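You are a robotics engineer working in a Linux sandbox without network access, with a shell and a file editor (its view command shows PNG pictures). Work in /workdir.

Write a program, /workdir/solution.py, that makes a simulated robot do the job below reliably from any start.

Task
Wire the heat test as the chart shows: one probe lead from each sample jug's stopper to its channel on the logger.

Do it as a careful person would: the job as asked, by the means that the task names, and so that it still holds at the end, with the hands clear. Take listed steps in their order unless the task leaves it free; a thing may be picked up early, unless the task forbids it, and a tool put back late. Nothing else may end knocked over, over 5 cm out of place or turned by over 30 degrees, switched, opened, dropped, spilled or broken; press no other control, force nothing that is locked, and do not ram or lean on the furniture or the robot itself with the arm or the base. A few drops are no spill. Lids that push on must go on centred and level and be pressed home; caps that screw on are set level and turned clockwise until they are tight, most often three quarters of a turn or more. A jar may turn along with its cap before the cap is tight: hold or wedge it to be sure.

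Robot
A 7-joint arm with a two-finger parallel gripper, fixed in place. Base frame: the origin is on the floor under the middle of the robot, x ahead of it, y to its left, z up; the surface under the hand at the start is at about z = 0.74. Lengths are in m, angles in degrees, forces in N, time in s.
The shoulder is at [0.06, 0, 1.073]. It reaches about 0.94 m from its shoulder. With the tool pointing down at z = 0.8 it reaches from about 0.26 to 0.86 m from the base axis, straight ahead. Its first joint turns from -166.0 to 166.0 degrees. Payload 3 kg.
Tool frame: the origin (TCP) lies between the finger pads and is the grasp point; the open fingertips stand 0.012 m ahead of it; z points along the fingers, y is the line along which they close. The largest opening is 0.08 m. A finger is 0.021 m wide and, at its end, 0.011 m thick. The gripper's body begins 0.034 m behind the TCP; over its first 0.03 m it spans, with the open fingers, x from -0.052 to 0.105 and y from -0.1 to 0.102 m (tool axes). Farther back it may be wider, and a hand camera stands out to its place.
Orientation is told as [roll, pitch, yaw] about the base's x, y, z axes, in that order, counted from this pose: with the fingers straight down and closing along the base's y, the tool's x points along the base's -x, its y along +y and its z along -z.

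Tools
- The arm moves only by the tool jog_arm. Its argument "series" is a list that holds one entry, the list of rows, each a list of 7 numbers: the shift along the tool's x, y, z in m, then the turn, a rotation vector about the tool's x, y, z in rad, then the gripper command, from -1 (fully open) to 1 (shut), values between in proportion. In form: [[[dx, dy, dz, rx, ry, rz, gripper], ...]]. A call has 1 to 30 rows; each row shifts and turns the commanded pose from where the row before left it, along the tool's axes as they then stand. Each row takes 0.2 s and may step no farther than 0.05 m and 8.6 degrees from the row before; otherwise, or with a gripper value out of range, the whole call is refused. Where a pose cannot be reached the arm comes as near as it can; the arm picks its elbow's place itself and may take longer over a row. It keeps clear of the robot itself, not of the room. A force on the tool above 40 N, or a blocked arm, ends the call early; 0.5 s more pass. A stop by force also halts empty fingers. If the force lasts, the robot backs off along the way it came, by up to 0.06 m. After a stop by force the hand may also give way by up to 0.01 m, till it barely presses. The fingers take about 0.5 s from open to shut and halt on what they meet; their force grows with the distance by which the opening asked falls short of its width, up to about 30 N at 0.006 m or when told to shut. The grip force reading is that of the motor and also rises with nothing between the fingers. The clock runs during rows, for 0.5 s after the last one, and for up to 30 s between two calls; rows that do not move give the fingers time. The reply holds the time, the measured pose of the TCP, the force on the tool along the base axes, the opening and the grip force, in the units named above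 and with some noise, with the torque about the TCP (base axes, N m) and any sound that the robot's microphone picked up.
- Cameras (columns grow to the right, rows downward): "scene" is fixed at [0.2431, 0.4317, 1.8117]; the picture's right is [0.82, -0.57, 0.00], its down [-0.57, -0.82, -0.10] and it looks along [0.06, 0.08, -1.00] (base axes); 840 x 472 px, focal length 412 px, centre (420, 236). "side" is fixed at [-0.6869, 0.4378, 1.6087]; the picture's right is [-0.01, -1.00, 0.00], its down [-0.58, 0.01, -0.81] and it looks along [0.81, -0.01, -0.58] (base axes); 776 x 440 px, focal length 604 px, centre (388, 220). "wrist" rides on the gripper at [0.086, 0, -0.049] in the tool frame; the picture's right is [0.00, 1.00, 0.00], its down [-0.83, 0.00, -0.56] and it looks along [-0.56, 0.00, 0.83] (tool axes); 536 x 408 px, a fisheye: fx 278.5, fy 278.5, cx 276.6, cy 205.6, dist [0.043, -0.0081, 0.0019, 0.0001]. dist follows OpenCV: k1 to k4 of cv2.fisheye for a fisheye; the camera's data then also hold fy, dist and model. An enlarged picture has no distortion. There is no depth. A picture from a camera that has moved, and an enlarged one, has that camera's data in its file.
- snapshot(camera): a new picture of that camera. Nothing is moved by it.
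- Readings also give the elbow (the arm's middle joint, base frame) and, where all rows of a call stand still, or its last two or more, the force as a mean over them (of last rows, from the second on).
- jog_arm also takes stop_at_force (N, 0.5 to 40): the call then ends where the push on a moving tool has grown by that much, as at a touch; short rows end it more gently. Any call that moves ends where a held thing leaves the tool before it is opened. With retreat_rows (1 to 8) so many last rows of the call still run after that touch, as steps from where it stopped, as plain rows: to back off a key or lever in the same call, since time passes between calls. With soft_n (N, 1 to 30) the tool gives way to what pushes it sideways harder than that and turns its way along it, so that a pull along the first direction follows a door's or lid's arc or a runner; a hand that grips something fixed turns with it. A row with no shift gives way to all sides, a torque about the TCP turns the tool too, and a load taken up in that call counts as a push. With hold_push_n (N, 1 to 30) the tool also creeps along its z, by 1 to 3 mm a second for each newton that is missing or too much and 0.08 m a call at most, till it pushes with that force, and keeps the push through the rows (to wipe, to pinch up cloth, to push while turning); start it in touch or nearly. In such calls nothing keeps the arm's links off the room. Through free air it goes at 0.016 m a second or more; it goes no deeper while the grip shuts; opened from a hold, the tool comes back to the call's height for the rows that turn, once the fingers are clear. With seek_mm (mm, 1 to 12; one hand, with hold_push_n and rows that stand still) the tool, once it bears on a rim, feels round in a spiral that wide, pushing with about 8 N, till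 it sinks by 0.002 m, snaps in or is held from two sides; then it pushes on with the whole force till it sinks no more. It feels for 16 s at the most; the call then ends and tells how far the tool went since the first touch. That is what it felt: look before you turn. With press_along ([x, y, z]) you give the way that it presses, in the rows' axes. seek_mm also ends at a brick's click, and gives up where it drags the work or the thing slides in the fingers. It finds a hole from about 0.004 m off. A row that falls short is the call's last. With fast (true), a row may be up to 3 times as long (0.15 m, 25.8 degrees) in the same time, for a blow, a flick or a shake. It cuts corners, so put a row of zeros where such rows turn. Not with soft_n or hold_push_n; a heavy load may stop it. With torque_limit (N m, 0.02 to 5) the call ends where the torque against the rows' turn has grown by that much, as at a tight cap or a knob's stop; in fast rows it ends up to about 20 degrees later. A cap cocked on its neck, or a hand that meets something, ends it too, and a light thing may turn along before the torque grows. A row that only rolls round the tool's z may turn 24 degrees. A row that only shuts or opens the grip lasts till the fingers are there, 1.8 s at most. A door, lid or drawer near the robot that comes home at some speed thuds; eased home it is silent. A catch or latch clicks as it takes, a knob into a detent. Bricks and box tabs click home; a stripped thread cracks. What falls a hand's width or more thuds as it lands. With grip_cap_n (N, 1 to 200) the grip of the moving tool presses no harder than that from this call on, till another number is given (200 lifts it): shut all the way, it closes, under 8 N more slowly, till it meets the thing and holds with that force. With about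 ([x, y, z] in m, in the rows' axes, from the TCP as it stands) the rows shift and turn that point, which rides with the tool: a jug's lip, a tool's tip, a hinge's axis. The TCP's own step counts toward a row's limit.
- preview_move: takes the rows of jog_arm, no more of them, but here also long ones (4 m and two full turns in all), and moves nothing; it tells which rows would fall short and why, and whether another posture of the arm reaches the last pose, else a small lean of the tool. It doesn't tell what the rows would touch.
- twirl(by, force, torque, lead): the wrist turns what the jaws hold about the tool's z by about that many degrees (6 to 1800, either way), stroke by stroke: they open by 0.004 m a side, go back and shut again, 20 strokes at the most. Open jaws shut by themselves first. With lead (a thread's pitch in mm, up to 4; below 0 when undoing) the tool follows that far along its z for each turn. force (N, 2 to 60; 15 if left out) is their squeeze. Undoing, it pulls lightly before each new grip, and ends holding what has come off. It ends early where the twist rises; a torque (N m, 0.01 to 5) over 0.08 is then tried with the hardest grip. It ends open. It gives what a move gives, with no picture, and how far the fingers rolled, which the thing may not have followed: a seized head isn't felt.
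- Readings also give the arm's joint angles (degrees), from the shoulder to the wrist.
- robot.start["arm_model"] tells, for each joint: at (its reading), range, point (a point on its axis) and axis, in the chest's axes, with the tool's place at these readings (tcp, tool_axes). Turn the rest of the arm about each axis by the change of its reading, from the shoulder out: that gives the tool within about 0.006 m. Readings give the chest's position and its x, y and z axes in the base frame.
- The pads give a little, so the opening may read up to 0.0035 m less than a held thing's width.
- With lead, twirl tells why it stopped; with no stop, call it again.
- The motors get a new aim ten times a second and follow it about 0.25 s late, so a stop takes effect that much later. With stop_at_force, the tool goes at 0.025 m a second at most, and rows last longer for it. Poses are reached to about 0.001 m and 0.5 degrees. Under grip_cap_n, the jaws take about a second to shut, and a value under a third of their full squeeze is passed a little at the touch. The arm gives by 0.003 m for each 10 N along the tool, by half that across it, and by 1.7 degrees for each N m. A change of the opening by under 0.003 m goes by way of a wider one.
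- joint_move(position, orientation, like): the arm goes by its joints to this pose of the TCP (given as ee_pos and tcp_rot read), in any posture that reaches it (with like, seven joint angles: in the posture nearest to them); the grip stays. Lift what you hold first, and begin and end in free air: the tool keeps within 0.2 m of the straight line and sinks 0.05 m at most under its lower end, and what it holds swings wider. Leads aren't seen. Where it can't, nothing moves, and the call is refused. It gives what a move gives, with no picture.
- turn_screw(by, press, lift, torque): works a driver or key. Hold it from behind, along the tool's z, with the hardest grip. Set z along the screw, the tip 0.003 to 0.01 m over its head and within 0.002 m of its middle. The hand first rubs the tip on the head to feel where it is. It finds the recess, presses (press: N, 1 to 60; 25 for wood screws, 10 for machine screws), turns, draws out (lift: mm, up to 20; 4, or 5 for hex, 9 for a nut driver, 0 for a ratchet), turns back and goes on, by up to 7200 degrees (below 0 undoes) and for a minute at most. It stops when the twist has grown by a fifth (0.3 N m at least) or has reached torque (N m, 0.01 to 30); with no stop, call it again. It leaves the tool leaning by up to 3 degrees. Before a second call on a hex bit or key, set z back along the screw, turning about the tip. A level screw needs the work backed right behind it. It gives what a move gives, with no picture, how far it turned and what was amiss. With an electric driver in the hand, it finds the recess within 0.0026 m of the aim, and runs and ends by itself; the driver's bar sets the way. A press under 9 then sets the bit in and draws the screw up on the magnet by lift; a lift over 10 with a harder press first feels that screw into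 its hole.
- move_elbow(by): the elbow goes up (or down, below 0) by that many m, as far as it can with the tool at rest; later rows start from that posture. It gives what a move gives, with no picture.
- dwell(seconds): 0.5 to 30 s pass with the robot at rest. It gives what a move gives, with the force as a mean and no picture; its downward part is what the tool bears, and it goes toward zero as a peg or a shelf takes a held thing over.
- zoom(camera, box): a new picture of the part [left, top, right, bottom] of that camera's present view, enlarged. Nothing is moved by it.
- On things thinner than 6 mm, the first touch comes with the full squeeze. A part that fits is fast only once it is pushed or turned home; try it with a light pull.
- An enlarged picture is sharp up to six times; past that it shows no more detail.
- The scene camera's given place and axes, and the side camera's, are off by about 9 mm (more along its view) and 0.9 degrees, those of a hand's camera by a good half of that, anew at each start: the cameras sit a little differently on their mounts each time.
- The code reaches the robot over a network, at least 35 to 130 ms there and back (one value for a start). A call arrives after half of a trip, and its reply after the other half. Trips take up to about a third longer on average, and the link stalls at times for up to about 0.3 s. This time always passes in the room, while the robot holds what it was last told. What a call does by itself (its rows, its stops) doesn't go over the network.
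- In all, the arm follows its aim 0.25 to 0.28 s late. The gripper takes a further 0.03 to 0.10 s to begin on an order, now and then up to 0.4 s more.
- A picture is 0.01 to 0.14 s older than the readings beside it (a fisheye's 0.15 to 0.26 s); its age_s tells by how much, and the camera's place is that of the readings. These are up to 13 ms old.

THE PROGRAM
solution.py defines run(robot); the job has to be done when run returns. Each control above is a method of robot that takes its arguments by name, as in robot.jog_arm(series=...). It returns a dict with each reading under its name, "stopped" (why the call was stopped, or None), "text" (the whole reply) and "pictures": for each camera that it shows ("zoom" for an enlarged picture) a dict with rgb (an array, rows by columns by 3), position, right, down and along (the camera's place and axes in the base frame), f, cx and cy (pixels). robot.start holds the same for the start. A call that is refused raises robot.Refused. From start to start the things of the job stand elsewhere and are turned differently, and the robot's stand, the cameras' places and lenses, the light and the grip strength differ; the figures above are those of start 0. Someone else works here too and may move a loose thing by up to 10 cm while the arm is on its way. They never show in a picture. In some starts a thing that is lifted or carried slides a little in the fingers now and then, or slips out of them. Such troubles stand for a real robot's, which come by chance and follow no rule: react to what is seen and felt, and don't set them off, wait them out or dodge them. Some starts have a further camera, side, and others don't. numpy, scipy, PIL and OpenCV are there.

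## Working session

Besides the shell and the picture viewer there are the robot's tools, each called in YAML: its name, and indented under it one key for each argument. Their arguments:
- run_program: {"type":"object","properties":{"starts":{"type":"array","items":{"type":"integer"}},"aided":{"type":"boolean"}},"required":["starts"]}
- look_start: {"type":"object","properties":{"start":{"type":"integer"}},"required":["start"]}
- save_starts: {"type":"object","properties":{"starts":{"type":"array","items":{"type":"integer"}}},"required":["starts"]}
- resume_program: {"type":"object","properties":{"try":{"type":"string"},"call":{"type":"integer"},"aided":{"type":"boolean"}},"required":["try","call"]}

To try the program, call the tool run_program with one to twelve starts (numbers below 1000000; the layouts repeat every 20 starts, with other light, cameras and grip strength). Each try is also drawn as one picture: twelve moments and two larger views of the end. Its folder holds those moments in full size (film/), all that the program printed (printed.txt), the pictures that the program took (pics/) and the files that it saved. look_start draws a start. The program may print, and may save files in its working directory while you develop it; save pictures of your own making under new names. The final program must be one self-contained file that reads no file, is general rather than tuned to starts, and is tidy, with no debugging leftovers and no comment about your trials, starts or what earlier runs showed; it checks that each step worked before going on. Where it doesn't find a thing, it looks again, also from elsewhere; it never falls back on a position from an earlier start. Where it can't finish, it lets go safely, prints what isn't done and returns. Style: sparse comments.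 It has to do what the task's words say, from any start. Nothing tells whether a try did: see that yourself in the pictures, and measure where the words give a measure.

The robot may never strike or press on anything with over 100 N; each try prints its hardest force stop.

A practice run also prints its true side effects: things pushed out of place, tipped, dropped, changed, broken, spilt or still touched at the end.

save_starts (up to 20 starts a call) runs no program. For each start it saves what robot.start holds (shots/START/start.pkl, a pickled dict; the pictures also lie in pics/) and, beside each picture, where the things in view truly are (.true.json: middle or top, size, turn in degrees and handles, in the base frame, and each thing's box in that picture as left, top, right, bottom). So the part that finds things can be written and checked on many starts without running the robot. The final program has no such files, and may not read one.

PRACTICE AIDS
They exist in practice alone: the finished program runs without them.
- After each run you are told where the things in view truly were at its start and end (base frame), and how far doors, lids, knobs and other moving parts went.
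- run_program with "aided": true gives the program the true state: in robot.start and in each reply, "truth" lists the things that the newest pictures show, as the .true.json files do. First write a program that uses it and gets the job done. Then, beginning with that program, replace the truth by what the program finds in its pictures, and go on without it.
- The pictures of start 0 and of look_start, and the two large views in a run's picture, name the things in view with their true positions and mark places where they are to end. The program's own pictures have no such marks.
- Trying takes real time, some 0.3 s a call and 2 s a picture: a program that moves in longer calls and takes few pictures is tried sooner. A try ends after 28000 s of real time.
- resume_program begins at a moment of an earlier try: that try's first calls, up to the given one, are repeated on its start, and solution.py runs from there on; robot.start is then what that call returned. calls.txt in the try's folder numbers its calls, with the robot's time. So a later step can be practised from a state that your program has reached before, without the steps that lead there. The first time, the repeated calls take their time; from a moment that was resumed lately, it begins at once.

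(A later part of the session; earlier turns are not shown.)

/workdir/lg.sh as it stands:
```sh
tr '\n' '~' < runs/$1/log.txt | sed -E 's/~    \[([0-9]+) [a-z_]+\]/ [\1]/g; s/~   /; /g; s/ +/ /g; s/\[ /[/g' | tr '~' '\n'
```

```bash
cd /workdir; cat src/e_inhand.py src/f_job.py
```

```text
# ---------------------------------------------------------------- seeing an end in the fingers or in its hole

class Strip:
    """The picture along an end's supposed axis; distances count from the front of its body."""

    def __init__(self, view, end, step=0.0001):
        self.end, self.step = end, step
        self.sideways = unit(np.cross(end.front - view.place, end.way))
        self.upward = np.cross(self.sideways, end.way)
        self.foot, self.range = (view.place - end.front) @ np.column_stack([end.way, self.upward])
        sheet = Sheet(end.front, self.sideways, end.way, 0.02, 0.15, step)
        self.ahead, self.aside = ((np.arange(n) - n // 2) * step for n in sheet.shape)
        self.logs = np.log(blur(view.sample(sheet.points())[0], 1.8) + 14)
        self.slopes = np.stack(np.gradient(self.logs, step / 0.001, axis=(0, 1)), -1)

    def rise(self, channel, inner, outer):
        """How steeply a colour brightens towards the tip, within a band on both sides of the axis."""
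        band = (np.abs(self.aside) >= inner) & (np.abs(self.aside) < outer)
        return ndimage.gaussian_filter1d(self.slopes[:, band, channel, 0].mean(1), 1.5)

    def edge(self, ahead, aside, normal):
        rows = np.clip(np.rint((ahead - self.ahead[0]) / self.step).astype(int), 0, len(self.ahead) - 1)
        cols = np.clip(np.rint((aside - self.aside[0]) / self.step).astype(int), 0, len(self.aside) - 1)
        return np.sqrt(np.linalg.norm((self.slopes[rows, cols] * normal[..., None, :]).sum(-1), axis=-1))

    def peak(self, profile, centre, slack):
        place, value = refined_peak(np.where(np.abs(self.ahead - centre) < slack, profile, -9)[None])
        return self.ahead[0] + place[0] * self.step, value

    def appears(self, ahead, up):
        return self.foot + (ahead - self.foot) * self.range / (self.range - up)

    def body_marks(self, slack):
        """Where the body's front and the rear of the body or boot appear, and how clearly."""
        kind = self.end.kind
        front = self.rise(2 if kind is PROBE else 1, 0.0029, 0.0044)
        rear = self.rise(0, 0, 0.0012) * (1 if kind is PROBE else -1)
        length = -self.appears(-kind.body, kind.radius) if kind is PROBE else -self.appears(-kind.body - kind.boot, 0.0025)
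        support = np.roll(ndimage.maximum_filter1d(rear, int(0.006 / self.step)), int(length / self.step))
        front = self.peak(front, self.peak(np.minimum(front, 1.5) + 0.7 * support, 0, slack)[0], 0.001)
        return self.peak(rear, front[0] - length, 0.004), front

    def pin_line(self, front):
        """The pin's middle line, as its offset at the body's front and its slope."""
        kind = self.end.kind
        offsets, slopes, run = np.meshgrid(np.arange(-12, 13) * 0.0001, np.arange(-20, 21) * 0.003,
                                           np.linspace(0.001, 0.8 * kind.pin, 40), indexing="ij")
        score = sum(self.edge(front + run, offsets + slopes * run + side * kind.pin_radius, np.array([0, 1])).mean(-1)
                    for side in (-1, 1)) - (slopes[..., 0] / 0.2) ** 2
        best = np.unravel_index(np.argmax(score), score.shape)
        return offsets[best][0], slopes[best][0]

    def tip_mark(self, front, offset, slope):
        kind = self.end.kind
        corners = [[0, 0], [-0.1, 0.5], [-3.4, 2]] if kind is PROBE else [[0, 0], [-0.15, 0.6], [-0.8, 1.25], [-2, 1.7]]
        score = 0
        for side in (-1, 1):
            for a, b in itertools.pairwise(np.array(corners) * [0.001, side * 0.001]):
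                for ahead, aside in np.linspace(a, b, int(dist(a, b) / 0.0002) + 2)[1:]:
                    places = self.ahead + ahead
                    score = score + self.edge(places, offset + slope * (places - front) + aside, unit([b[1] - a[1], a[0] - b[0]]))
        score = ndimage.gaussian_filter1d(score, 1)
        place, value = self.peak(score, front + kind.pin, 0.001 + 0.12 * kind.pin)
        return place, 1 - np.median(score[np.abs(self.ahead - place - 0.003) < 0.002]) / value


def held_end(view, guess):
    """How an end sits in the fingers, from how its parts are foreshortened; None where it can't be made out."""
    kind, strip = guess.kind, Strip(view, guess)
    rear, front = strip.body_marks(0.013)
    offset, slope = strip.pin_line(front[0])
    marks, clarity = np.array([rear, front, strip.tip_mark(front[0], offset, slope)]).T
    trust = np.clip((clarity - 0.2) / 0.3, 0, 1)
    if trust[1] == 0 or trust.sum() < 1:
        return None
    parts = np.array([-kind.body - (kind.boot if kind is PLUG else 0), 0, kind.pin])
    radii = np.array([0.0025 if kind is PLUG else 0.96 * kind.radius, 0.75 * kind.radius, 0])
    pivot = front[0] - kind.grip

    def outline(x):
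        ahead, up, pitch = x
        rims = [strip.appears(ahead + parts * np.cos(pitch) - r * np.sin(pitch),
                              up + parts * np.sin(pitch) + r * np.cos(pitch)) for r in (radii, -radii)]
        return np.array([min(rims[0][0], rims[1][0]), max(rims[0][1], rims[1][1]), rims[0][2]])

    def misses(x):
        return np.r_[trust * (outline(x) - marks) / 0.00012, (x[1] + (pivot - x[0]) * x[2]) / 0.001, x[2] / 0.09]

    fit = least_squares(misses, [front[0], 0, 0], x_scale=[0.001, 0.001, 0.03])
    ahead, up, pitch = fit.x
    print("   marks", kind.name, (marks * 1000).round(2), clarity.round(2), "fit", (fit.x * [1000, 1000, 57.3]).round(1), round(fit.cost, 1), "lat", round(offset * 1000, 1), round(slope * 57.3, 1))
    way = unit(guess.way + slope * strip.sideways + np.tan(pitch) * strip.upward)
    return End(kind, guess.along(ahead) + up * strip.upward + offset * strip.sideways, way)


# ---------------------------------------------------------------- the job

@dataclass(eq=False)
class Lead:
    ends: dict
    jug: Jug = None
    seated: set = field(default_factory=set)


class Job:
    def __init__(self, robot):
        self.robot, self.room = robot, Room()
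        self.hand = Hand(robot, self.room)
        self.leads, self.held, self.bench = [], None, None

    @property
    def yaw(self):
        return bearing(self.room.back)

    def find_logger(self):
        hand, room = self.hand, self.room
        seen = [place for picture in self.robot.start["pictures"].values()
                for place in probe_sightings(View(picture), room.table)]
        middle = np.median(seen, axis=0)
        target = middle + 0.15 * unit(flat(middle)) + SOCKET_HEIGHT * Z
        hand.look_from(target, 0.5, 52, bearing(middle))
        view = hand.picture(target, 0.26)
        room.logger, room.back = locate_logger(view, target, room.table)
        return view

    def find_jugs(self):
        hand, room = self.hand, self.room
        hand.look_from(room.at(0, 0.03, JUG_HEIGHT), 0.33, 58, self.yaw)
        view = hand.picture()
        holes = locate_stoppers(view, room.at(0, 0.04, 0), room, 1.0, 0.3)
        if not room.jugs:
            room.jugs = [Jug(hole) for hole in holes[:4]]
        free = [jug for jug in room.jugs if not jug.wired]
        cost = np.array([[min(dist(jug.hole, hole), 0.12) for hole in holes] for jug in free]).reshape(len(free), len(holes))
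        for i, j in zip(*linear_sum_assignment(cost)):
            if cost[i, j] < 0.12:
                free[i].hole = holes[j]
        return view

    def calibrate(self, first):
        hand, room = self.hand, self.room
        sightings = [(first, socket_pixels(first, room, 0.01))]
        for i, (distance, pitch, swing, roll) in enumerate(((0.33, 40, 0, 0), (0.29, 32, -30, 0), (0.29, 60, -30, 30), (0.27, 70, 0, 0),
                                                    (0.29, 60, 30, -30), (0.29, 32, 30, 0), (0.2, 48, 0, 0))):
            if hand.look_from(room.logger, distance, pitch, self.yaw + np.radians(swing), roll):
                view = hand.picture(room.logger, 0.095)
                sightings.append((view, socket_pixels(view, room, 0.02 if i < 3 else 0.008)))
                hand.mount, miss = adjust(sightings, room)
        return socket_labels(sightings[1][0], room)

    def survey(self):
        hand, room = self.hand, self.room
        hand.grip(0.08)
        first = self.find_logger()
        self.find_jugs()
        labels = self.calibrate(first)
        view = self.find_jugs()
        for jug in room.jugs:
            jug.colour = jug_colour(view, jug, room.table)
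        chart = room.at(0, 0.25, 0.28)
        hand.look_from(chart, 0.45, 32, self.yaw)
        rows = chart_rows(hand.picture(chart, 0.28), chart, room)
        for jug, channel in zip(room.jugs, read_chart(rows, labels, room.jugs)):
            jug.channel = channel
        self.find_leads()

    def bench_views(self):
        hand, room = self.hand, self.room
        for right, distance in ((0, 0.36), (-0.2, 0.3), (0.2, 0.3), (-0.38, 0.3), (0.38, 0.3)):
            if hand.look_from(room.at(right, -0.13, 0), distance, 72, self.yaw):
                view = hand.picture()
                if self.bench is None:
                    room.edge = bench_edge(view, room) + 0.004
                bench = Bench(view, room, room.at(0, -0.12, 0), 1.2, 0.46, 0.001)
                if right == 0:
                    self.bench = bench
                yield view, bench

    def sightings(self):
        """The loose ends seen so far, after each further look at the bench."""
        found = []
        for view, bench in self.bench_views():
            hidden = [view.hit(view.project(self.home(lead, PLUG).middle), self.room.table + 0.006)
                      for lead in self.leads if PLUG in lead.seated]
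            for end in bench.ends(PLUG) + bench.ends(PROBE):
                if all(dist(end.middle, place) > 0.015 for place in hidden):
                    end.bench = bench
                    found.append(end)
            found.sort(key=lambda end: -end.score)
            found = [end for i, end in enumerate(found)
                     if all(dist(end.middle, other.middle) > 0.012 or end.kind is not other.kind for other in found[:i])]
            yield {kind: [end for end in found if end.kind is kind] for kind in (PLUG, PROBE)}

    def find_leads(self):
        room, count = self.room, len(self.room.jugs)
        for found in self.sightings():
            if all(len(ends) >= count for ends in found.values()):
                break
        else:
            raise Trouble("not all the leads can be seen")
        plugs, probes = found[PLUG][:count], found[PROBE][:count]
        plugs.sort(key=lambda plug: np.arctan2(*-room.local(plug.along(-0.12))[1::-1]) % (2 * np.pi))
        trails = [self.bench.follow(plug) for plug in plugs]
        order = best_pairs(np.array([[side_by_side_cost(plug, probe) + min(link_cost(trail, probe), 60) / 3
                                      for probe in probes] for plug, trail in zip(plugs, trails)]))[0]
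        jugs = sorted(room.jugs, key=lambda jug: jug.channel)
        self.leads = [Lead({PLUG: plug, PROBE: probes[i]}, jug) for plug, i, jug in zip(plugs, order, jugs)]

    def track(self):
        """Finds the loose ends again; gives those that were seen."""
        seen = []
        for found in self.sightings():
            seen, sure = [], True
            for kind, ends in found.items():
                leads = [lead for lead in self.leads if kind not in lead.seated]
                moves = np.array([[dist(lead.ends[kind].middle, end.middle) for end in ends] for lead in leads])
                moves = moves.reshape(len(leads), len(ends))
                doubts = np.array([max(0.55 - end.score, 0) for end in ends])
                pairs = list(zip(*linear_sum_assignment(np.minimum(moves, 0.04) + 0.1 * moves + 0.2 * doubts)))
                sure &= len(pairs) == len(leads) and all(moves[i, j] < 0.03 or doubts[j] < 0.05 for i, j in pairs)
                seen += [(leads[i], ends[j]) for i, j in pairs]
            if sure:
                break
        for lead, end in seen:
            lead.ends[end.kind] = end
        return seen

    def home(self, lead, kind):
        """An end as it stands when it is seated."""
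        if kind is PLUG:
            return End(kind, self.room.socket(lead.jug.channel), self.room.back)
        return End(kind, lead.jug.hole, -Z)

    def choose(self, seen):
        choices = []
        for lead, end in seen:
            outer = abs(lead.jug.channel - 1.5) > 1
            rank = (0 if outer else 1) if end.kind is PLUG else (5 if outer else 4)
            options = pinches(end, end.bench, self.hand)
            if options:
                choices.append((rank + 8 * options[0].dirt + 0.1 * options[0].cost, lead, end, options))
        if not choices:
            raise Trouble("no loose end can be reached")
        return min(choices, key=lambda choice: choice[0])[1:]

    def pick(self, lead, end, options):
        """Takes an end from the bench; gives the pinch used."""
        hand, room, kind = self.hand, self.room, end.kind
        tried = []
        for pinch in options:
            if len(tried) < 6 and all(pinch.way @ way < 0.97 for way in tried):
                if hand.reach(pinch.place + hover_offset(room), pinch.axes, pinch.place):
                    break
                tried.append(pinch.way)
        else:
            raise Trouble(f"the arm can't get at a {kind.name}")
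        hand.rest()
        close = Bench(hand.picture(end.middle, 0.075), room, end.middle, 0.2, 0.2, 0.0005)
        end = close.fit(kind, end.middle)
        print("   refit", round(end.score, 2), ((end.front - lead.ends[kind].front) * 1000).round(1))
        if end.score < 0.38:
            raise Trouble(f"the {kind.name} is no longer there")
        lead.ends[kind] = end
        pinch = next((option for option in pinches(end, close, hand) if option.way @ pinch.way > 0.9), None)
        if pinch is None:
            raise Trouble(f"no room to take the {kind.name}")
        print("   pinch", pinch.firm, "skew", round(np.degrees(np.arccos(np.clip(pinch.way @ end.way, -1, 1)))), "open", round(pinch.opening, 3), "dirt", round(pinch.dirt, 2))
        hand.grip(pinch.opening)
        if hand.line(pinch.place + 0.02 * Z, pinch.axes, stop_at_force=5):
            raise Trouble("the hand met something on its way down")
        hand.settle(pinch.place + 0.02 * Z, pinch.axes)
        touched = hand.line(pinch.place + 0.005 * Z, step=0.003, stop_at_force=4)
        if touched or hand.line(pinch.place - (0.003 * Z if pinch.firm else 0), step=0.001, stop_at_force=3):
            hand.shift(0.001 * Z)
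        width = hand.grip(0.0)
        place, axes = hand.pose()
        print("   closed", width, "height", round((place[2] - room.table) * 1000, 1), "off", ((place - pinch.place) * 1000).round(1))
        if width < 0.007:
            raise Trouble(f"the fingers missed the {kind.name}")
        if width < 2 * kind.radius + 0.001:
            way = pinch.way * np.sign(pinch.way @ end.way)
            front = flat(place) + way * (kind.grip if pinch.firm else kind.body / 2) + (room.table + kind.radius) * Z
            end = End(kind, front, way)
        else:
            pinch.firm = False
        pinch.firm &= place[2] < room.table + TOUCH_HEIGHT + 0.003
        self.grasp(end)
        other = PROBE if kind is PLUG else PLUG
        hand.tether = (self.home(lead, other) if other in lead.seated else lead.ends[other]).tail
        return pinch

    def grasp(self, end):
        """Notes how an end sits in the hand."""
        place, axes = self.hand.pose()
        self.held = End(end.kind, axes.T @ (end.front - place), axes.T @ end.way)
        self.hand.load = self.held.along(np.linspace(-end.kind.body, end.kind.pin, 6))

    def in_hand(self):
        place, axes = self.hand.pose()
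        return End(self.held.kind, place + axes @ self.held.front, axes @ self.held.way)

    def inspect(self):
        """Looks how the end sits in the fingers now."""
        if self.hand.reading["grip_width"] < 0.007:
            raise Trouble("the end has slipped out of the fingers")
        guess = self.in_hand()
        end = held_end(self.hand.picture(guess.along(guess.kind.pin / 2 - 0.018), 0.055), guess)
        if end is None:
            raise Trouble("the end sits badly in the fingers")
        self.grasp(end)

    def let_go(self, opening, away):
        hand = self.hand
        hand.grip(opening)
        self.held, hand.load = None, np.zeros((0, 3))
        hand.shift(away, stop_at_force=4)
        hand.grip(0.08)

    def shift_end(self, lead, pinch):
        hand, room, held, tool = self.hand, self.room, self.in_hand(), self.hand.pose()
        spots = clear_spots(held, tool, lead.ends[held.kind].bench or self.bench, hand)
        hand.shift(0.025 * Z)
        for end, (place, axes) in itertools.islice(spots, 0, 60, 5):
            if hand.reach(place + 0.03 * Z, axes, place):
                lead.ends[end.kind] = end
                print("   laid at", room.local(end.middle).round(3), round(np.degrees(bearing(end.way) - self.yaw)))
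                break
        else:
            place = tool[0]
        hand.line(place + 0.001 * Z, step=0.004, stop_at_force=4)
        self.let_go(pinch.opening, 0.05 * Z)

    def aligned(self, home, side, gap):
        """The tool pose that puts the held end on a hole's axis with its tip a gap before the mouth."""
        axes = hold(home.way, np.degrees(np.arctan2(self.held.way[2], self.held.way[0])), side)
        return home.along(-home.kind.pin - gap) - axes @ self.held.front, axes

    def carry(self, lead, kind):
        """Brings the held end before its hole; gives the side that the hand holds it from."""
        hand, room = self.hand, self.room
        hand.shift(0.02 * Z)
        hand.shift(0.03 * Z - 0.02 * room.back)
        hand.rest()
        self.inspect()
        home = self.home(lead, kind)
        sides = [-Z] if kind is PLUG else [heading(self.yaw + angle) for angle in np.radians([0, 20, -20, 40, -40])]
        for side in sides:
            if hand.reach(*self.aligned(home, side, 0.025 if kind is PLUG else 0.06), self.aligned(home, side, -kind.pin)[0]):
                return side
        raise Trouble(f"no way to carry the {kind.name}")

    def sight_hole(self, jug):
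        hand, room = self.hand, self.room
        hand.rest()
        holes = locate_stoppers(hand.picture(jug.hole, 0.05), jug.hole, room, 0.07, 0.07, 0.0003)
        if not holes:
            raise Trouble("the stopper isn't where it was")
        print("   hole", ((room.local(holes[0]) - room.local(jug.hole)) * 1000).round(1))
        jug.hole = holes[0]

    def insert(self, lead, kind):
        hand = self.hand
        side = self.carry(lead, kind)
        if kind is PROBE:
            self.sight_hole(lead.jug)
        home = self.home(lead, kind)
        hand.line(*self.aligned(home, side, 0.008), stop_at_force=4)
        hand.rest()
        self.inspect()

        def depth():
            return (self.in_hand().along(kind.pin) - home.front) @ home.way

        across = np.cross(home.way, side)
        for deeper, sideways in ((0, 0), (1, 0), (-1, 0), (2, 0), (-2, 0), (0, 1), (0, -1)):
            place, axes = self.aligned(home, side, 0.004)
            hand.settle(place + 0.0024 * (deeper * side + sideways * across), axes)
            stopped = hand.shift(0.009 * home.way, step=0.001, stop_at_force=5)
            print("   peck", deeper, sideways, bool(stopped), round(depth() * 1000, 1), hand.reading["ft_force"])
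            if depth() > 0.0025:
                break
            hand.shift(-0.005 * home.way)
        else:
            raise Trouble(f"the {kind.name} doesn't go in")
        for force in (15, 20):
            if depth() < kind.pin - 0.008:
                hand.shift((kind.pin - 0.006 - depth()) * home.way, step=0.003, stop_at_force=force)
            hand.shift((kind.pin + 0.008 - depth()) * home.way, step=0.001, stop_at_force=force)
            snapped = "snap" in str(hand.reading.get("heard"))
            print("   push", force, snapped, round(depth() * 1000, 1), hand.reading["ft_force"], hand.reading["moment"])
            if snapped:
                break
        lead.seated.add(kind)
        lead.jug.wired |= kind is PROBE
        self.let_go(0.024, -0.07 * hand.aim[1][:, 2])

    def recover(self):
        hand = self.hand
        print("   recover", hand.reading["grip_width"], self.room.local(hand.pose()[0]))
        if self.held is not None and hand.reading["grip_width"] > 0.007:
            raise RuntimeError("still holding")
        self.held, hand.load = None, np.zeros((0, 3))
        hand.shift(0.04 * Z - 0.02 * self.room.back, stop_at_force=6)
        hand.grip(0.08)

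    def work(self):
        self.survey()
        for _ in range(24):
            if all(len(lead.seated) == 2 for lead in self.leads):
                break
            try:
                self.find_jugs()
                lead, end, options = self.choose(self.track())
                print("#", self.hand.reading["time"], end.kind.name, lead.jug.channel + 1, self.room.local(end.middle).round(3), round(np.degrees(bearing(end.way) - self.yaw)), options[0].firm, round(options[0].dirt, 2))
                pinch = self.pick(lead, end, options)
                if pinch.firm:
                    self.insert(lead, end.kind)
                else:
                    self.shift_end(lead, pinch)
            except Trouble as trouble:
                print("!!", trouble)
                self.recover()
        self.find_jugs()
        self.track()


def run(robot):
    Job(robot).work()
```

```bash
cd /workdir; cat off.py t6.py t5.py sv.py mont.py; ls runs; ls runs/015*
```

```text
import glob,pickle,json,time
for f in sorted(glob.glob('/workdir/src/[a-y]_*.py')): exec(compile(open(f).read(),f,'exec'))
np.set_printoptions(precision=4,suppress=True,linewidth=170)
def wr(f,im):
    im=np.clip(im,0,255).astype(np.uint8); cv2.imwrite(f,im[...,::-1] if im.ndim==3 else im)
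def mkview(d,mount=None):
    v=View.__new__(View); v.__dict__.update(d); v.rgb=v.rgb.astype(np.float32)
    if mount is not None: v.remount(mount)
    return v
def survey(s):
    d=pickle.load(open(f'/workdir/runs/{"012" if s<10 else "013"}_start{s}/survey.pkl','rb'))
    t,l,b,j=d['room']; room=Room(t,l,b,[Jug(h) for h in j])
    return {k:mkview(v,d['mount']) for k,v in d['views'].items()},room,d
def truth(s):
    T={}
    for f in glob.glob(f'/workdir/shots/{s}/pics/*.true.json'):
        for t in json.load(open(f))['things']: T[(t['name'],tuple(t['centre']))]=t
    return list(T.values())
def grid(ims,cols):
    h=max(i.shape[0] for i in ims); w=max(i.shape[1] for i in ims)
    o=np.zeros((h*((len(ims)+cols-1)//cols),w*cols,3),np.float32)
    for k,i in enumerate(ims):
        if i.ndim==2: i=np.dstack([i]*3)
        o[(k//cols)*h:(k//cols)*h+i.shape[0],(k%cols)*w:(k%cols)*w+i.shape[1]]=i
    return o
KINDS={'plug':PLUG,'probe':PROBE}
def load(run,n):
    d=pickle.load(open(glob.glob(f'/workdir/runs/{run}/views/{n:03d}_*.pkl')[0],'rb')) if isinstance(n,int) else pickle.load(open(n,'rb'))
    t,l,b,e,J=d['room']; d['room']=Room(t,l,b,e,[Jug(*j) for j in J]); v=d['view']=mkview(d['view'])
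    if d['held']:
        k,f,w=d['held']; d['held']=End(KINDS[k],v.tool[0]+v.tool[1]@f,v.tool[1]@w)
    return d
def files(run,tag): return sorted(glob.glob(f'/workdir/runs/{run}/views/*_{tag}.pkl'))
from off import *
for run in ('015_start0','015_start2','015_start7','015_start3'):
  for f in files(run,'inspect'):
    d=load(run,f); v,e=d['view'],d['held']
    print(run[9:],f.split('/')[-1][:3],end=''); t=time.time()
    r=held_end(v,e)
    if r is None: print('none')
print(time.time()-t)
from off import *
D=pickle.load(open('ends.pkl','rb'))
class H(Hand):
    def __init__(s,room): s.room=room; s.opening=.04; s.load=np.zeros((0,3))
for s,((t,l,b,e,J),E,a) in D.items():
    room=Room(t,l,b,e+.004,[Jug(h) for h in J]); h=H(room); o=[]
    V,_,d=survey(s); bench=Bench(V['top0'],room,room.at(0,-.12,0),1.2,.46,.001)
    t0=time.time()
    for n,f,w in E:
        k=PLUG if n=='plug' else PROBE; end=End(k,f,w)
        P=pinches(end,bench,h)
        if not P: o.append(n[:2]+':none'); continue
        p=P[0]; o.append('%s:%s%d/%.1f'%(n[:2],'F' if p.firm else 's',np.degrees(np.arccos(np.clip(p.way@w,-1,1)))+.5,p.dirt))
        if not p.firm:
            sp=next(clear_spots(end,(p.place,p.axes),bench,h),None)
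            o[-1]+='->%s'%(sp and (np.rint(1000*room.local(sp[0].middle)[:2]).astype(int).tolist(),round(np.degrees(bearing(sp[0].way)-bearing(b)))),)
    print(s,*o,round(time.time()-t0,1))
import sys,glob,cv2,numpy as np
cols,size=int(sys.argv[1]),int(sys.argv[2]); ims=[]
for a in sys.argv[3:]:
    if '_start' in a: run=a; continue
    im=cv2.imread(glob.glob(f'/workdir/runs/{run}/views/{int(a):03d}_*.jpg')[0])
    im=cv2.resize(im,(size,int(size*im.shape[0]/im.shape[1])),interpolation=cv2.INTER_AREA if size<im.shape[1] else cv2.INTER_CUBIC)
    cv2.putText(im,run.split('start')[1]+':'+a,(3,16),0,.55,(0,255,255),2); ims.append(im)
h=max(i.shape[0] for i in ims); o=np.zeros((h*((len(ims)+cols-1)//cols),size*cols,3),np.uint8)
for k,i in enumerate(ims): o[k//cols*h:k//cols*h+i.shape[0],k%cols*size:k%cols*size+size]=i
cv2.imwrite('/workdir/v/a.png',o)
import sys
from PIL import Image
def mont(files,out,cols=3,scale=1.0,rot=False):
    ims=[Image.open(f).convert('RGB') for f in files]
    if rot: ims=[i.rotate(180) for i in ims]
    ims=[i.resize((int(i.width*scale),int(i.height*scale)),Image.LANCZOS) for i in ims]
    w=max(i.width for i in ims);h=max(i.height for i in ims)
    o=Image.new('RGB',(w*min(cols,len(ims)),h*((len(ims)+cols-1)//cols)))
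    for k,i in enumerate(ims): o.paste(i,((k%cols)*w,(k//cols)*h))
    o.save(out)
if __name__=='__main__':
    mont(sys.argv[4:],sys.argv[1],int(sys.argv[2]),float(sys.argv[3]))
002_start0
003_start0
004_start0
005_start0
006_start0
007_start0
008_start0
009_start17
010_start17
011_start0
011_start7
012_start0
012_start1
012_start2
012_start3
012_start4
012_start5
012_start6
012_start7
012_start8
012_start9
013_start10
013_start11
013_start12
013_start13
013_start14
013_start15
013_start16
013_start17
013_start18
013_start19
014_start3
014_start4
014_start7
014_start8
015_start0
015_start2
015_start3
015_start7
016_start2
runs/015_start0:
calls.txt
film
film.png
log.txt
pics
printed.txt
solution.py
views

runs/015_start2:
calls.txt
film
film.png
log.txt
pics
printed.txt
solution.py
views

runs/015_start3:
calls.txt
film
film.png
log.txt
pics
printed.txt
solution.py
views

runs/015_start7:
calls.txt
film
film.png
log.txt
pics
printed.txt
solution.py
views
```

```bash
cd /workdir; for s in 0 2 7 3; do echo == $s; sh lg.sh 015_start$s; done; python t6.py
```

```text
== 0
 [0 find_logger] [1] [2] [3] [4] [5] [6] [7] [8] [9] [10] [11] [12] [13]
# 56.4 plug 4 [0.09 -0.075 0.006] 67 True 0.0 [14]; refit 0.52 [-2.5 -0. 0. ]; pinch True skew 45 open 0.046 dirt 0.31; closed 0.0109 height 17.1 off [-0.5 0.2 1.1] [15]; marks plug [-32.96 4.15 17.82] [1.03 0.7 0.35] [16]; marks plug [-36.83 0.07 12.44] [0.97 0.5 0.22]; peck 0 0 False 3.4 [-0.5, -2.1, 0.5]; push 15 True 13.7 [0.3, -0.6, -0.7] [-0.01, 0.07, 0.03] [17] [18]
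# 119.7 plug 1 [-0.186 -0.063 0.006] -66 True 0.0 [19]; refit 0.6 [-1. -1.9 0. ]; pinch True skew 40 open 0.042 dirt 0.0; closed 0.0104 height 19.3 off [-0.2 1. 3.3]; laid at [-0.134 -0.075 0.006] -30 [20] [21]
# 165.4 plug 1 [-0.132 -0.065 0.006] -45 True 0.0 [22]; refit 0.56 [-1.6 -2.1 0. ]; pinch True skew 15 open 0.028 dirt 0.0; closed 0.0106 height 17.0 off [0.6 0.6 1. ] [23]; marks plug [-39.64 -1.15 12.43] [0.92 0.83 0.49] [24]; marks plug [-37.89 0.69 14.6 ] [0.94 0.69 0.35]; peck 0 0 True 0.3 [-0.1, -0.4, 0.2]; peck 1 0 True -0.4 [-0.9, -1.3, 0.0]; peck -1 0 False 3.4 [-2.4, -2.7, -2.5]; push 15 False 8.6 [-0.7, -0.5, -3.4] [0.0, 0.03, 0.03]; push 20 False 8.7 [-1.9, -2.3, -2.9] [-0.01, -0.01, 0.0] [25] [26]
# 247.3 plug 2 [-0.098 -0.167 0.006] -85 True 0.0 [27]; refit 0.56 [-0.3 1.3 0. ]; pinch True skew 15 open 0.028 dirt 0.14; closed 0.0099 height 17.8 off [-0.5 0.1 1.8] [28]; marks plug [-36.72 -0.75 14.2 ] [1.01 0.94 0.62] [29]; marks plug [-34.7 1.99 15.51] [0.82 0.32 0.59]; peck 0 0 True 0.4 [-0.2, -1.0, -0.6]; peck 1 0 False 3.3 [-1.1, -3.3, 0.0]; push 15 True 13.2 [-1.1, -2.7, 2.8] [0.01, -0.03, -0.06] [30] [31]
# 312.4 plug 3 [0.05 -0.202 0.006] 88 True 0.0 [32]; refit 0.62 [0.7 0.2 0. ]; pinch True skew 0 open 0.023 dirt 0.0; closed 0.0107 height 17.0 off [-0.1 0.1 1. ] [33]; marks plug [-36.31 0.38 14.85] [1. 0.94 0.75] [34]; marks plug [-37.01 -0.08 13.9 ] [0.86 0.55 0.5 ]; peck 0 0 False 2.9 [-1.3, -2.5, -3.5]; push 15 True 13.7 [-0.4, -0.2, -0.1] [-0.02, 0.02, -0.02] [35] [36]
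# 380.1 probe 2 [-0.09 -0.218 0.006] -84 True 0.0 [37]; refit 0.89 [-0.3 -0. 0. ]; pinch True skew 0 open 0.024 dirt 0.0; closed 0.012 height 16.9 off [-0.5 -0.5 0.9] [38]; marks probe [-34.63 -0.24 44.59] [0.89 0.92 0.65] [39]; hole [0.6 0.3 0. ] [40]; marks probe [-33.07 0.21 47.45] [0.65 0.5 0.71]; peck 0 0 True -2.2 [0.0, 0.3, 1.2]; peck 1 0 False 4.7 [0.8, 0.4, -0.4]; push 15 True 42.1 [-1.6, -5.7, 14.9] [0.09, -0.15, -0.05] [41] [42]
# 453.9 probe 3 [0.039 -0.257 0.006] 96 True 0.0 [43]; refit 0.9 [0.1 0.1 0. ]; pinch True skew 5 open 0.026 dirt 0.0; closed 0.0116 height 17.4 off [0.1 0.3 1.4] [44]; marks probe [-34.03 0.69 44.87] [0.9 0.96 0.34] [45]; hole [-0.8 0.1 0. ] [46]; marks probe [-34.3 -0.24 49.26] [0.7 0.8 0.62]; peck 0 0 False 5.5 [-0.2, -0.1, -0.7]; push 15 True 43.3 [-0.6, -1.2, 0.1] [0.02, -0.02, -0.03] [47] [48]
# 519.3 probe 4 [0.065 -0.101 0.006] 99 False 0.01 [49]; refit 0.9 [-2.7 1.9 0. ]; pinch False skew 135 open 0.047 dirt 0.01; closed 0.0 height 28.0 off [0.9 2.3 6.8]
!! the fingers missed the probe; recover 0.0 [0.0606 -0.1002 0.028 ] [50] [51]
# 547.9 probe 4 [0.063 -0.103 0.006] 120 False 0.0 [52]; refit 0.89 [-3.4 0.9 0. ]; pinch False skew 180 open 0.024 dirt 0.0; closed 0.0117 height 23.8 off [-0.4 0.4 2.6]; laid at [0.058 -0.115 0.006] 90 [53] [54]
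# 582.5 probe 4 [0.056 -0.112 0.006] 109 False 0.0 [55]; refit 0.9 [-2.8 1.4 0. ]; pinch False skew 180 open 0.024 dirt 0.0; closed 0.0001 height 31.8 off [-1.1 0.1 10.6]
!! the fingers missed the probe; recover 0.0001 [0.0521 -0.1135 0.0318] [56] [57]
# 609.5 probe 4 [0.056 -0.112 0.006] 109 False 0.0 [58]; refit 0.9 [-2.6 1.2 0. ]; pinch False skew 180 open 0.024 dirt 0.0; closed 0.0 height 30.4 off [-0.5 0.6 9.2]
!! the fingers missed the probe; recover 0.0 [0.0524 -0.1129 0.0304] [59] [60]
# 642.6 probe 1 [-0.165 -0.07 0.006] -12 False 0.1 [61]; refit 0.83 [-1. -1.5 0. ]; pinch True skew 10 open 0.027 dirt 0.0; closed 0.0119 height 17.0 off [0.2 0.2 1. ] [62]; marks probe [-34.43 -0.05 50.15] [0.86 0.96 0.55] [63]; hole [-0.6 0.5 0. ] [64]; marks probe [-33.21 0.62 49.47] [0.65 0.93 0.6 ]; peck 0 0 True -1.5 [0.0, 0.8, 0.4]; peck 1 0 True -1.6 [-0.3, 0.2, 1.1]; peck -1 0 True -0.5 [0.2, -0.1, 0.8]; peck 2 0 True -1.7 [-0.5, 0.1, 0.5]; peck -2 0 False 4.0 [0.7, -0.9, 0.2]; push 15 False 25.5 [2.3, 1.2, 0.4] [-0.01, 0.0, -0.03]; push 20 True 43.9 [5.8, 0.6, 21.4] [0.12, -0.19, -0.03] [65] [66]
# 748.2 probe 4 [0.056 -0.112 0.006] 110 False 0.0 [67]; refit 0.9 [-2.5 1.5 0. ]; pinch False skew 180 open 0.024 dirt 0.0; closed 0.0002 height 30.6 off [-0.9 0.3 9.4]
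!! the fingers missed the probe; recover 0.0002 [0.0521 -0.1131 0.0306] [68] [69]
# 780.8 probe 4 [0.056 -0.112 0.006] 110 False 0.0 [70]; refit 0.9 [-2.7 1.8 0. ]; pinch False skew 180 open 0.024 dirt 0.0; closed 0.0002 height 30.4 off [-0.5 0.2 9.2]
!! the fingers missed the probe; recover 0.0002 [0.0523 -0.1131 0.0304] [71] [72]
# 813.0 probe 4 [0.056 -0.112 0.006] 110 True 0.09 [73]; refit 0.9 [-0.7 0.1 0. ]; pinch True skew 30 open 0.031 dirt 0.03; closed 0.0115 height 16.4 off [-0. -0.7 0.4] [74]; marks probe [-25.53 9.57 54.89] [0.93 0.94 0.33] [75]; hole [-0.1 0.5 0. ] [76]; marks probe [-35.35 -0.81 47.01] [0.6 0.97 0.71]; peck 0 0 True -2.5 [0.5, -0.6, 0.6]; peck 1 0 False 5.4 [0.5, 0.0, -0.6]; push 15 True 42.5 [-0.1, -0.3, 2.7] [0.03, -0.02, -0.01] [77] [78]; wall 1312 cpu 65
== 2
 [0 find_logger] [1] [2] [3] [4] [5] [6] [7] [8] [9] [10] [11] [12] [13]
# 55.4 plug 4 [0.121 -0.066 0.006] 59 True 0.0 [14]; refit 0.5 [-1. -0.1 0. ]; pinch False skew 35 open 0.038 dirt 0.54; closed 0.0095 height 27.3 off [1.9 -1.8 6.1]; laid at [0.194 -0.075 0.006] 30 [15] [16]
# 99.4 plug 4 [0.12 -0.064 0.006] 47 True 0.0 [17]; refit 0.51 [-1.1 0.1 0. ]; pinch False skew 25 open 0.033 dirt 0.56; closed 0.0103 height 22.4 off [-0.3 0.7 1.2]; laid at [0.066 -0.059 0.006] 15 [18] [19]
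# 151.0 plug 4 [0.069 -0.058 0.006] 47 True 0.0 [20]; refit 0.55 [-1.1 -0.7 0. ]; pinch False skew 30 open 0.035 dirt 0.29; closed 0.0 height 27.7 off [0. 0.5 6.5]
!! the fingers missed the plug; recover 0.0 [0.0691 -0.0579 0.0277] [21] [22]
# 187.2 plug 4 [0.069 -0.057 0.006] 42 True 0.0 [23]; refit 0.56 [-0.6 -0.4 0. ]; pinch False skew 25 open 0.033 dirt 0.17; closed 0.0104 height 22.9 off [-0.7 -0.5 1.7]; laid at [0.026 -0.067 0.006] 15 [24] [25]
# 237.9 plug 4 [0.024 -0.067 0.006] 45 True 0.0 [26]; refit 0.44 [1.5 -0.4 0. ]; pinch False skew 10 open 0.026 dirt 0.33; closed 0.0105 height 21.7 off [-0. -0. 0.5]; laid at [0.018 -0.083 0.006] 45 [27] [28]
# 283.4 plug 4 [0.018 -0.083 0.006] 53 True 0.0 [29]; refit 0.5 [1.2 -0.3 0. ]; pinch False skew 10 open 0.026 dirt 0.27; closed 0.0103 height 21.2 off [-0.1 -1. -0. ]; laid at [0.002 -0.099 0.006] 45 [30] [31]
# 327.0 plug 4 [0.001 -0.098 0.006] 59 True 0.0 [32]; refit 0.53 [0.6 -0.6 0. ]; pinch False skew 10 open 0.026 dirt 0.23; closed 0.0099 height 20.3 off [-0.3 0.9 -0.9]; laid at [0.002 -0.091 0.006] 45 [33] [34]
# 373.1 plug 4 [0.002 -0.091 0.006] 58 True 0.0 [35]; refit 0.42 [11.7 -34.5 0. ]; pinch False skew 150 open 0.035 dirt 0.13; closed 0.0101 height 22.9 off [-0.1 0.4 1.7]; laid at [0.01 -0.131 0.006] -90 [36] [37]
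# 419.3 plug 4 [0.004 -0.134 0.006] 92 True 0.0 [38]; refit 0.71 [0.3 -0.6 0. ]; pinch True skew 5 open 0.025 dirt 0.0; closed 0.0105 height 18.0 off [0.1 -0.2 2. ] [39]; marks plug [-36.43 1.1 15.13] [0.96 0.91 0.55] [40]; marks plug [-37.02 0.66 14.4 ] [0.84 0.68 0.56]; peck 0 0 True 1.4 [-0.2, 0.3, 0.3]; peck 1 0 True 0.6 [-0.3, -0.5, 0.3]; peck -1 0 False 4.1 [-2.2, -2.9, -3.4]; push 15 True 14.5 [-3.0, -0.3, -2.2] [-0.01, 0.04, 0.07] [41] [42]
# 505.4 plug 1 [-0.084 -0.1 0.006] -84 True 0.0 [43]; refit 0.63 [0. 0.1 0. ]; pinch True skew 40 open 0.042 dirt 0.0; closed 0.0102 height 17.7 off [0.2 -0.2 1.7] [44]; marks plug [-29.17 7.51 21.81] [0.91 0.79 0.48] [45]; marks plug [-36.91 0.37 14.22] [0.86 0.6 0.5 ]; peck 0 0 True 1.5 [-0.1, -0.6, -2.6]; peck 1 0 False 4.4 [-1.7, -1.8, 0.3]; push 15 True 14.3 [-1.9, 0.5, 1.7] [0.04, -0.03, 0.05] [46] [47]
# 577.6 plug 2 [-0.127 -0.21 0.006] -74 True 0.0 [48]; refit 0.69 [0.4 0.1 0. ]; pinch True skew 0 open 0.023 dirt 0.0; closed 0.0106 height 16.6 off [0.8 -0.3 0.6] [49]; marks plug [-37.46 -0.59 13.52] [0.91 0.82 0.64] [50]; marks plug [-37.81 -0.05 13.32] [0.79 0.47 0.43]; peck 0 0 False 3.7 [-3.0, -0.6, -2.4]; push 15 True 14.3 [-0.2, -0.2, -1.1] [0.02, 0.03, -0.01] [51] [52]
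# 635.7 plug 3 [0.154 -0.2 0.006] 76 False 0.1 [53]; refit 0.68 [0.6 0.4 0. ]; pinch False skew 0 open 0.023 dirt 0.1; closed 0.0107 height 21.7 off [0.1 0.1 0.5]; laid at [0.098 -0.203 0.006] 90 [54] [55]
# 674.2 plug 3 [0.098 -0.204 0.006] 89 True 0.0 [56]; refit 0.75 [0.6 0.6 0. ]; pinch True skew 0 open 0.023 dirt 0.0; closed 0.0108 height 17.4 off [0.3 0.5 1.4] [57]; marks plug [-38. -0.48 13.83] [0.99 0.93 0.83] [58]; marks plug [-36.79 1.22 14.86] [0.77 0.67 0.37]; peck 0 0 False 4.3 [-1.4, -2.1, -0.1]; push 15 True 14.6 [-1.0, 0.2, -1.4] [-0.03, -0.03, 0.01] [59] [60]
# 745.1 probe 2 [-0.114 -0.25 0.006] -72 True 0.0 [61]; refit 0.88 [1. -1.5 0. ]; pinch True skew 0 open 0.024 dirt 0.0; closed 0.012 height 17.4 off [0.4 0.9 1.4] [62]; marks probe [-35.37 -0.46 43.12] [0.88 0.77 0.32] [63]; hole [0.8 -0.4 0. ] [64]; marks probe [-34.31 0.05 45.83] [0.72 0.65 0.74]; peck 0 0 False 5.8 [0.6, 1.1, -0.3]; push 15 True 43.3 [1.7, -1.6, 19.2] [0.04, -0.14, -0.01] [65] [66]
# 800.3 probe 3 [0.143 -0.253 0.006] 84 True 0.0 [67]; refit 0.9 [0.9 1.6 0. ]; pinch True skew 0 open 0.024 dirt 0.0; closed 0.0116 height 17.3 off [0.5 0.5 1.3] [68]; marks probe [-35.08 0.08 45.22] [0.86 0.89 0.67] [69]; hole [-0.5 1.2 0. ] [70]; marks probe [-34.09 0.36 46.24] [0.6 0.67 0.86]; peck 0 0 False 4.5 [-0.2, 0.0, -0.1]; push 15 True 43.0 [-0.3, 0.7, 0.7] [0.05, -0.04, 0.01] [71] [72]
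# 861.5 probe 1 [-0.077 -0.151 0.006] -83 True 0.0 [73]; refit 0.9 [-0.4 -0.8 0. ]; pinch True skew 5 open 0.026 dirt 0.08; closed 0.0119 height 17.4 off [0.3 -0.3 1.4] [74]; marks probe [-34.11 0.91 45.44] [0.84 0.81 0.41] [75]; hole [-0.5 0.8 0. ] [76]; marks probe [-35.1 -1.06 45.61] [0.61 0.84 0.77]; peck 0 0 False 4.3 [2.3, 1.7, -0.3]; push 15 True 42.9 [0.8, 0.2, 0.9] [0.06, -0.01, 0.02] [77] [78]
# 932.8 probe 4 [0.097 -0.112 0.006] 58 False 0.1 [79]; refit 0.89 [0.5 0.6 0. ]; pinch False skew 5 open 0.026 dirt 0.1; closed 0.0117 height 20.5 off [0.2 0.3 -0.7]; laid at [0.098 -0.155 0.006] 60 [80] [81]
# 973.0 probe 4 [0.099 -0.156 0.006] 65 True 0.0 [82]; refit 0.9 [0.8 1.3 0. ]; pinch True skew 0 open 0.024 dirt 0.0; closed 0.0117 height 16.4 off [0.1 -0.1 0.4] [83]; marks probe [-35.18 -0.19 44.54] [0.87 0.91 0.71] [84]; hole [-0.1 0. 0. ] [85]; marks probe [-33.53 0.5 46.61] [0.7 0.77 0.86]; peck 0 0 False 3.6 [0.7, 2.4, 0.2]; push 15 True 43.0 [0.5, 1.3, 0.7] [0.05, -0.03, 0.04] [86] [87]; wall 1287 cpu 93
== 7
 [0 find_logger] [1] [2] [3] [4] [5] [6] [7] [8] [9] [10] [11] [12] [13]
# 56.2 plug 1 [-0.032 -0.112 0.006] -122 True 0.0 [14]; refit 0.55 [-0.2 0.4 0. ]; pinch True skew 45 open 0.046 dirt 0.28; closed 0.0106 height 17.6 off [-0.6 0.9 1.6] [15]; marks plug [-28.26 8.04 21.76] [1.09 0.5 0.18] [16]; marks plug [-36.41 0.06 14.05] [1.03 0.34 0.48]; peck 0 0 False 4.5 [-1.2, -2.6, 0.5]; push 15 True 13.3 [-1.5, -1.1, 1.3] [0.06, -0.03, -0.01] [17] [18]
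# 121.3 plug 4 [0.104 -0.077 0.006] 94 False 0.0 [19]; refit 0.53 [-1. 0.6 0. ]; pinch False skew 135 open 0.046 dirt 0.01; closed 0.0132 height 24.1 off [0.9 0.2 2.9]; laid at [0.034 -0.107 0.006] 75 [20] [21]
# 168.8 plug 4 [0.102 -0.077 0.006] 103 False 0.0 [22]; refit 0.55 [-1. -0.1 0. ]; pinch False skew 145 open 0.038 dirt 0.02; closed 0.0002 height 27.0 off [-0.2 1. 5.8]
!! the fingers missed the plug; recover 0.0002 [0.1001 -0.0774 0.027 ] [23] [24]
# 213.0 plug 4 [0.098 -0.076 0.006] 111 False 0.0 [25]; refit 0.53 [-1. -1.1 0. ]; pinch False skew 155 open 0.033 dirt 0.02; closed 0.0099 height 22.8 off [-0.6 -0.2 1.6]; laid at [0.026 -0.115 0.006] 90 [26] [27]
# 261.1 plug 4 [0.025 -0.114 0.006] 83 True 0.0 [28]; refit 0.7 [0.3 -0.4 0. ]; pinch True skew 0 open 0.023 dirt 0.0; closed 0.0107 height 20.6 off [0.3 -0.1 4.6]; laid at [0.026 -0.115 0.006] 90 [29] [30]
# 294.5 plug 4 [0.025 -0.115 0.006] 86 True 0.0 [31]; refit 0.72 [-0. -0.3 0. ]; pinch True skew 0 open 0.023 dirt 0.0; closed 0.0107 height 18.4 off [0.7 -0.6 2.4] [32]; marks plug [-36.14 1.04 14.66] [0.97 0.67 0.63] [33]; marks plug [-37.07 -0.05 13.74] [0.86 0.58 0.68]; peck 0 0 False 3.9 [-3.1, -1.5, 0.9]; push 15 True 13.6 [-1.0, 0.3, 0.3] [0.01, -0.01, -0.01] [34] [35]
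# 350.6 plug 2 [-0.197 -0.173 0.006] -85 True 0.0 [36]; refit 0.63 [-0. -0.8 0. ]; pinch True skew 0 open 0.023 dirt 0.01; closed 0.0107 height 16.9 off [-0.3 0.4 0.9] [37]; marks plug [-36.45 0.29 13.88] [0.96 0.65 0.18] [38]; marks plug [-36.95 0.02 13.96] [0.91 0.2 0.5 ]
!! the end sits badly in the fingers; recover 0.0107 [-0.02 -0.0406 0.0469]; wall 448 cpu 43
== 3
 [0 find_logger] [1] [2] [3] [4] [5] [6] [7] [8] [9] [10] [11] [12] [13]
# 57.3 plug 1 [-0.061 -0.036 0.006] -88 False 0.0 [14]; refit 0.49 [0.2 1.1 0. ]; pinch False skew 85 open 0.068 dirt 0.05; closed 0.0102 height 22.1 off [-1.5 -1.3 0.9]; laid at [-0.014 -0.05 0.006] 15 [15] [16]
# 108.1 plug 1 [-0.043 -0.025 0.006] -64 False 0.0 [17]; refit 0.54 [-0.6 0.9 0. ]; pinch False skew 65 open 0.068 dirt 0.04; closed 0.0278 height 22.0 off [0.3 0.5 0.8]; laid at [0.018 -0.058 0.006] -30 [18] [19]
# 165.0 plug 1 [0.018 -0.057 0.006] -48 True 0.0 [20]; refit 0.52 [-2.7 1.5 0. ]; pinch True skew 10 open 0.026 dirt 0.23; closed 0.0102 height 17.4 off [-0.3 0. 1.4] [21]; marks plug [-36.09 1.81 15.52] [0.93 0.92 0.53] [22]; marks plug [-37.77 0.31 13.79] [1.02 0.75 0.65]; peck 0 0 True 1.3 [-0.3, 0.0, 0.8]; peck 1 0 True 0.1 [-0.4, -1.5, 0.6]; peck -1 0 True 1.9 [-1.6, 0.2, -2.7]; peck 2 0 True 0.4 [-0.4, -0.3, 0.3]; peck -2 0 False 2.7 [-1.9, -1.5, -3.8]; push 15 False 10.1 [-1.6, -1.8, -4.3] [-0.03, 0.03, 0.01]; push 20 False 10.2 [-1.7, -1.9, -5.0] [-0.02, 0.11, 0.04] [23] [24]
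# 265.8 plug 2 [-0.092 -0.191 0.006] -97 True 0.0 [25]; refit 0.61 [0.2 0.9 0. ]; pinch True skew 25 open 0.033 dirt 0.27; closed 0.0108 height 17.7 off [-1. -0.5 1.7] [26]; marks plug [-35.25 0.78 14.87] [1.12 0.8 0.26] [27]; marks plug [-36.58 0.01 13.79] [0.96 0.34 0.4 ]; peck 0 0 False 1.2 [-3.6, -0.7, -1.7]; peck 1 0 True 1.8 [-0.1, 0.3, -0.7]; peck -1 0 True 0.0 [-0.9, -0.6, -0.1]; peck 2 0 True 0.1 [-1.4, -0.7, -0.2]; peck -2 0 True -0.1 [-0.8, -1.0, -0.3]; peck 0 1 True -0.0 [-0.7, -1.8, 0.5]; peck 0 -1 True -0.0 [-1.0, -1.1, 0.3]
!! the plug doesn't go in; recover 0.0107 [-0.0173 -0.0376 0.0477]; wall 454 cpu 32
0 015   marks plug [-32.95   4.09  18.19] [1.79 1.28 0.79] fit [ 4.1 -0.8 -1.9] 2.6 lat -1.0 0.2
0 016   marks plug [-36.83   0.13  11.55] [1.7  1.18 0.11] fit [-0.3  0.2  2.6] 0.3 lat 1.2 -0.9
0 023   marks plug [-39.62  -1.03  12.77] [1.69 1.64 0.81] fit [-1.2  0.6 -3.4] 1.7 lat -0.5 0.2
0 024   marks plug [-37.88   0.69  12.15] [1.67 1.36 0.46] fit [-1.   2.6  6.2] 52.9 lat 0.7 1.2
0 028   marks plug [-36.7    0.56  12.35] [1.81 1.08 0.71] fit [-1.1  3.4 10.9] 29.6 lat -0.3 0.0
0 029   marks plug [-34.71   2.55  13.95] [1.36 0.8  0.26] fit [1.8 0.8 3.7] 5.5 lat -1.2 -1.0
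0 033   marks plug [-36.28   1.19  14.58] [1.84 0.94 0.82] fit [0.6 0.3 1.7] 0.2 lat 0.5 1.2
0 034   marks plug [-37.02  -0.47  12.08] [1.48 0.76 0.56] fit [-1.7  2.6 10. ] 4.4 lat 0.0 0.0
0 038   marks probe [-34.61  -0.28  39.09] [2.09 1.14 0.14] fit [-0.4 -2.1 -4.8] 0.6 lat 1.1 0.5
0 040   marks probe [-33.41   1.42  47.49] [1.86 1.64 0.56] fit [0.7 1.  5.5] 1.1 lat 0.3 -0.2
0 044   marks probe [-34.06   0.57  43.22] [2.11 1.15 0.42] fit [ 0.4 -1.8 -5.3] 0.5 lat 0.8 1.4
0 046   marks probe [-34.58  -0.41  45.19] [2.44 1.4  0.82] fit [-1.3 -0.3  6.9] 5.1 lat 0.9 0.3
0 062   marks probe [-34.52  -0.23  42.98] [2.29 1.31 0.59] fit [-0.6 -2.2 -2.6] 1.7 lat -0.7 0.2
0 064   marks probe [-33.6    0.63  44.1 ] [2.61 3.06 0.87] fit [ 0.3 -2.2 -1.6] 2.3 lat 0.4 0.7
0 074   marks probe [-25.48   9.33  54.15] [2.18 0.8  0.45] fit [ 9.2  1.  -1.4] 1.3 lat 1.1 1.5
0 076   marks probe [-35.66  -0.86  45.83] [2.49 2.36 0.6 ] fit [-1.2  1.8  3.6] 0.5 lat 0.8 0.5
2 039   marks plug [-36.4    1.39  14.93] [1.57 0.58 0.83] fit [ 0.9  0.  -0.6] 0.0 lat 1.1 0.0
2 040   marks plug [-37.     0.49  14.34] [1.38 0.72 0.51] fit [ 0.2 -0.8 -2. ] 2.0 lat -0.3 1.0
2 044   marks plug [-29.21   7.27  19.22] [1.39 0.76 0.33] fit [ 6.1  2.7 10.6] 10.6 lat -1.2 -1.5
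2 045   marks plug [-36.91  -0.32  11.05] [1.34 0.58 0.17] fit [-1.   1.   5.9] 1.1 lat 1.2 2.2
2 049   marks plug [-37.48   0.29  11.75] [1.45 0.7  0.47] fit [-1.4  3.1  9.1] 35.7 lat -1.2 -1.9
2 050   marks plug [-37.81  -0.84  10.55] [1.24 0.56 0.25] fit [-1.8  1.5  6.5] 3.2 lat 1.2 1.9
2 057   marks plug [-37.96   0.17  13.7 ] [1.54 0.56 0.84] fit [-0.3  0.  -1.7] 0.3 lat 0.6 1.2
2 058   marks plug [-36.78   0.68  15.11] [1.16 0.7  0.65] fit [ 0.9 -1.8 -6.1] 13.3 lat 1.2 0.2
2 062   marks probe [-35.38  -1.11  44.24] [2.02 0.94 0.75] fit [-2.3 -0.1  8.6] 6.1 lat 1.2 0.2
2 064   marks probe [-34.47   0.68  45.59] [1.75 1.29 0.69] fit [-0.   0.1  2.3] 0.5 lat -0.1 0.2
2 068   marks probe [-35.2   -0.3   40.27] [2.   0.55 0.05] fit [-0.7 -1.6 -3.4] 0.4 lat 0.5 0.9
2 070   marks probe [-34.34   0.93  46.14] [1.65 1.42 0.66] fit [0.3 0.6 2.7] 0.2 lat -0.2 0.5
2 074   marks probe [-34.2    1.12  46.59] [1.9  0.85 0.8 ] fit [0.4 0.9 3.7] 0.3 lat 0.3 1.0
2 076   marks probe [-35.42  -1.14  45.39] [1.75 1.53 0.71] fit [-2.5  1.9 12.7] 5.4 lat -0.3 0.2
2 083   marks probe [-35.26  -0.4   43.34] [2.03 0.85 0.43] fit [-0.9 -1.3 -1.4] 0.6 lat 0.7 0.5
2 085   marks probe [-33.8    0.33  46.36] [1.73 1.41 0.62] fit [-1.   0.7 11. ] 6.5 lat -0.3 0.3
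7 015   marks plug [-28.25   8.17  21.05] [1.86 1.38 0.45] fit [ 7.8 -3.5 -4.3] 3.0 lat -0.9 0.9
7 016   marks plug [-36.39   0.03  16.65] [ 1.79  1.33 -0.23] fit [0.  0.5 2.5] 0.2 lat -0.2 0.7
7 032   marks plug [-36.1    1.03  14.64] [1.74 1.34 0.81] fit [0.6 1.3 3.5] 1.2 lat -0.1 0.0
7 033   marks plug [-37.05  -0.03  13.33] [1.48 1.29 0.33] fit [-0.5  1.   3.2] 1.4 lat -0.7 0.2
7 037   marks plug [-36.44   0.52  12.13] [1.55 1.22 0.48] fit [-1.4  5.4 15.4] 39.5 lat -1.1 1.2
7 038   marks plug [-36.93  -0.01  12.02] [1.65 1.16 0.31] fit [-0.9  2.4  8. ] 10.1 lat -0.5 0.2
3 021   marks plug [-36.08   1.96  15.52] [1.73 1.69 0.71] fit [ 1.6  1.2 -0.1] 2.9 lat 0.1 0.0
3 022   marks plug [-37.74   0.28  12.71] [1.73 1.41 0.45] fit [-0.9  2.2  5.2] 22.5 lat 0.9 0.2
3 026   marks plug [-35.25   1.71  13.15] [1.89 0.97 0.44] fit [-0.1  4.2 13.2] 37.5 lat -1.2 0.9
3 027   marks plug [-36.58   0.52  12.53] [1.71 0.61 0.47] fit [-1.   3.5 11.2] 23.6 lat -0.7 1.2
0.10549616813659668
```

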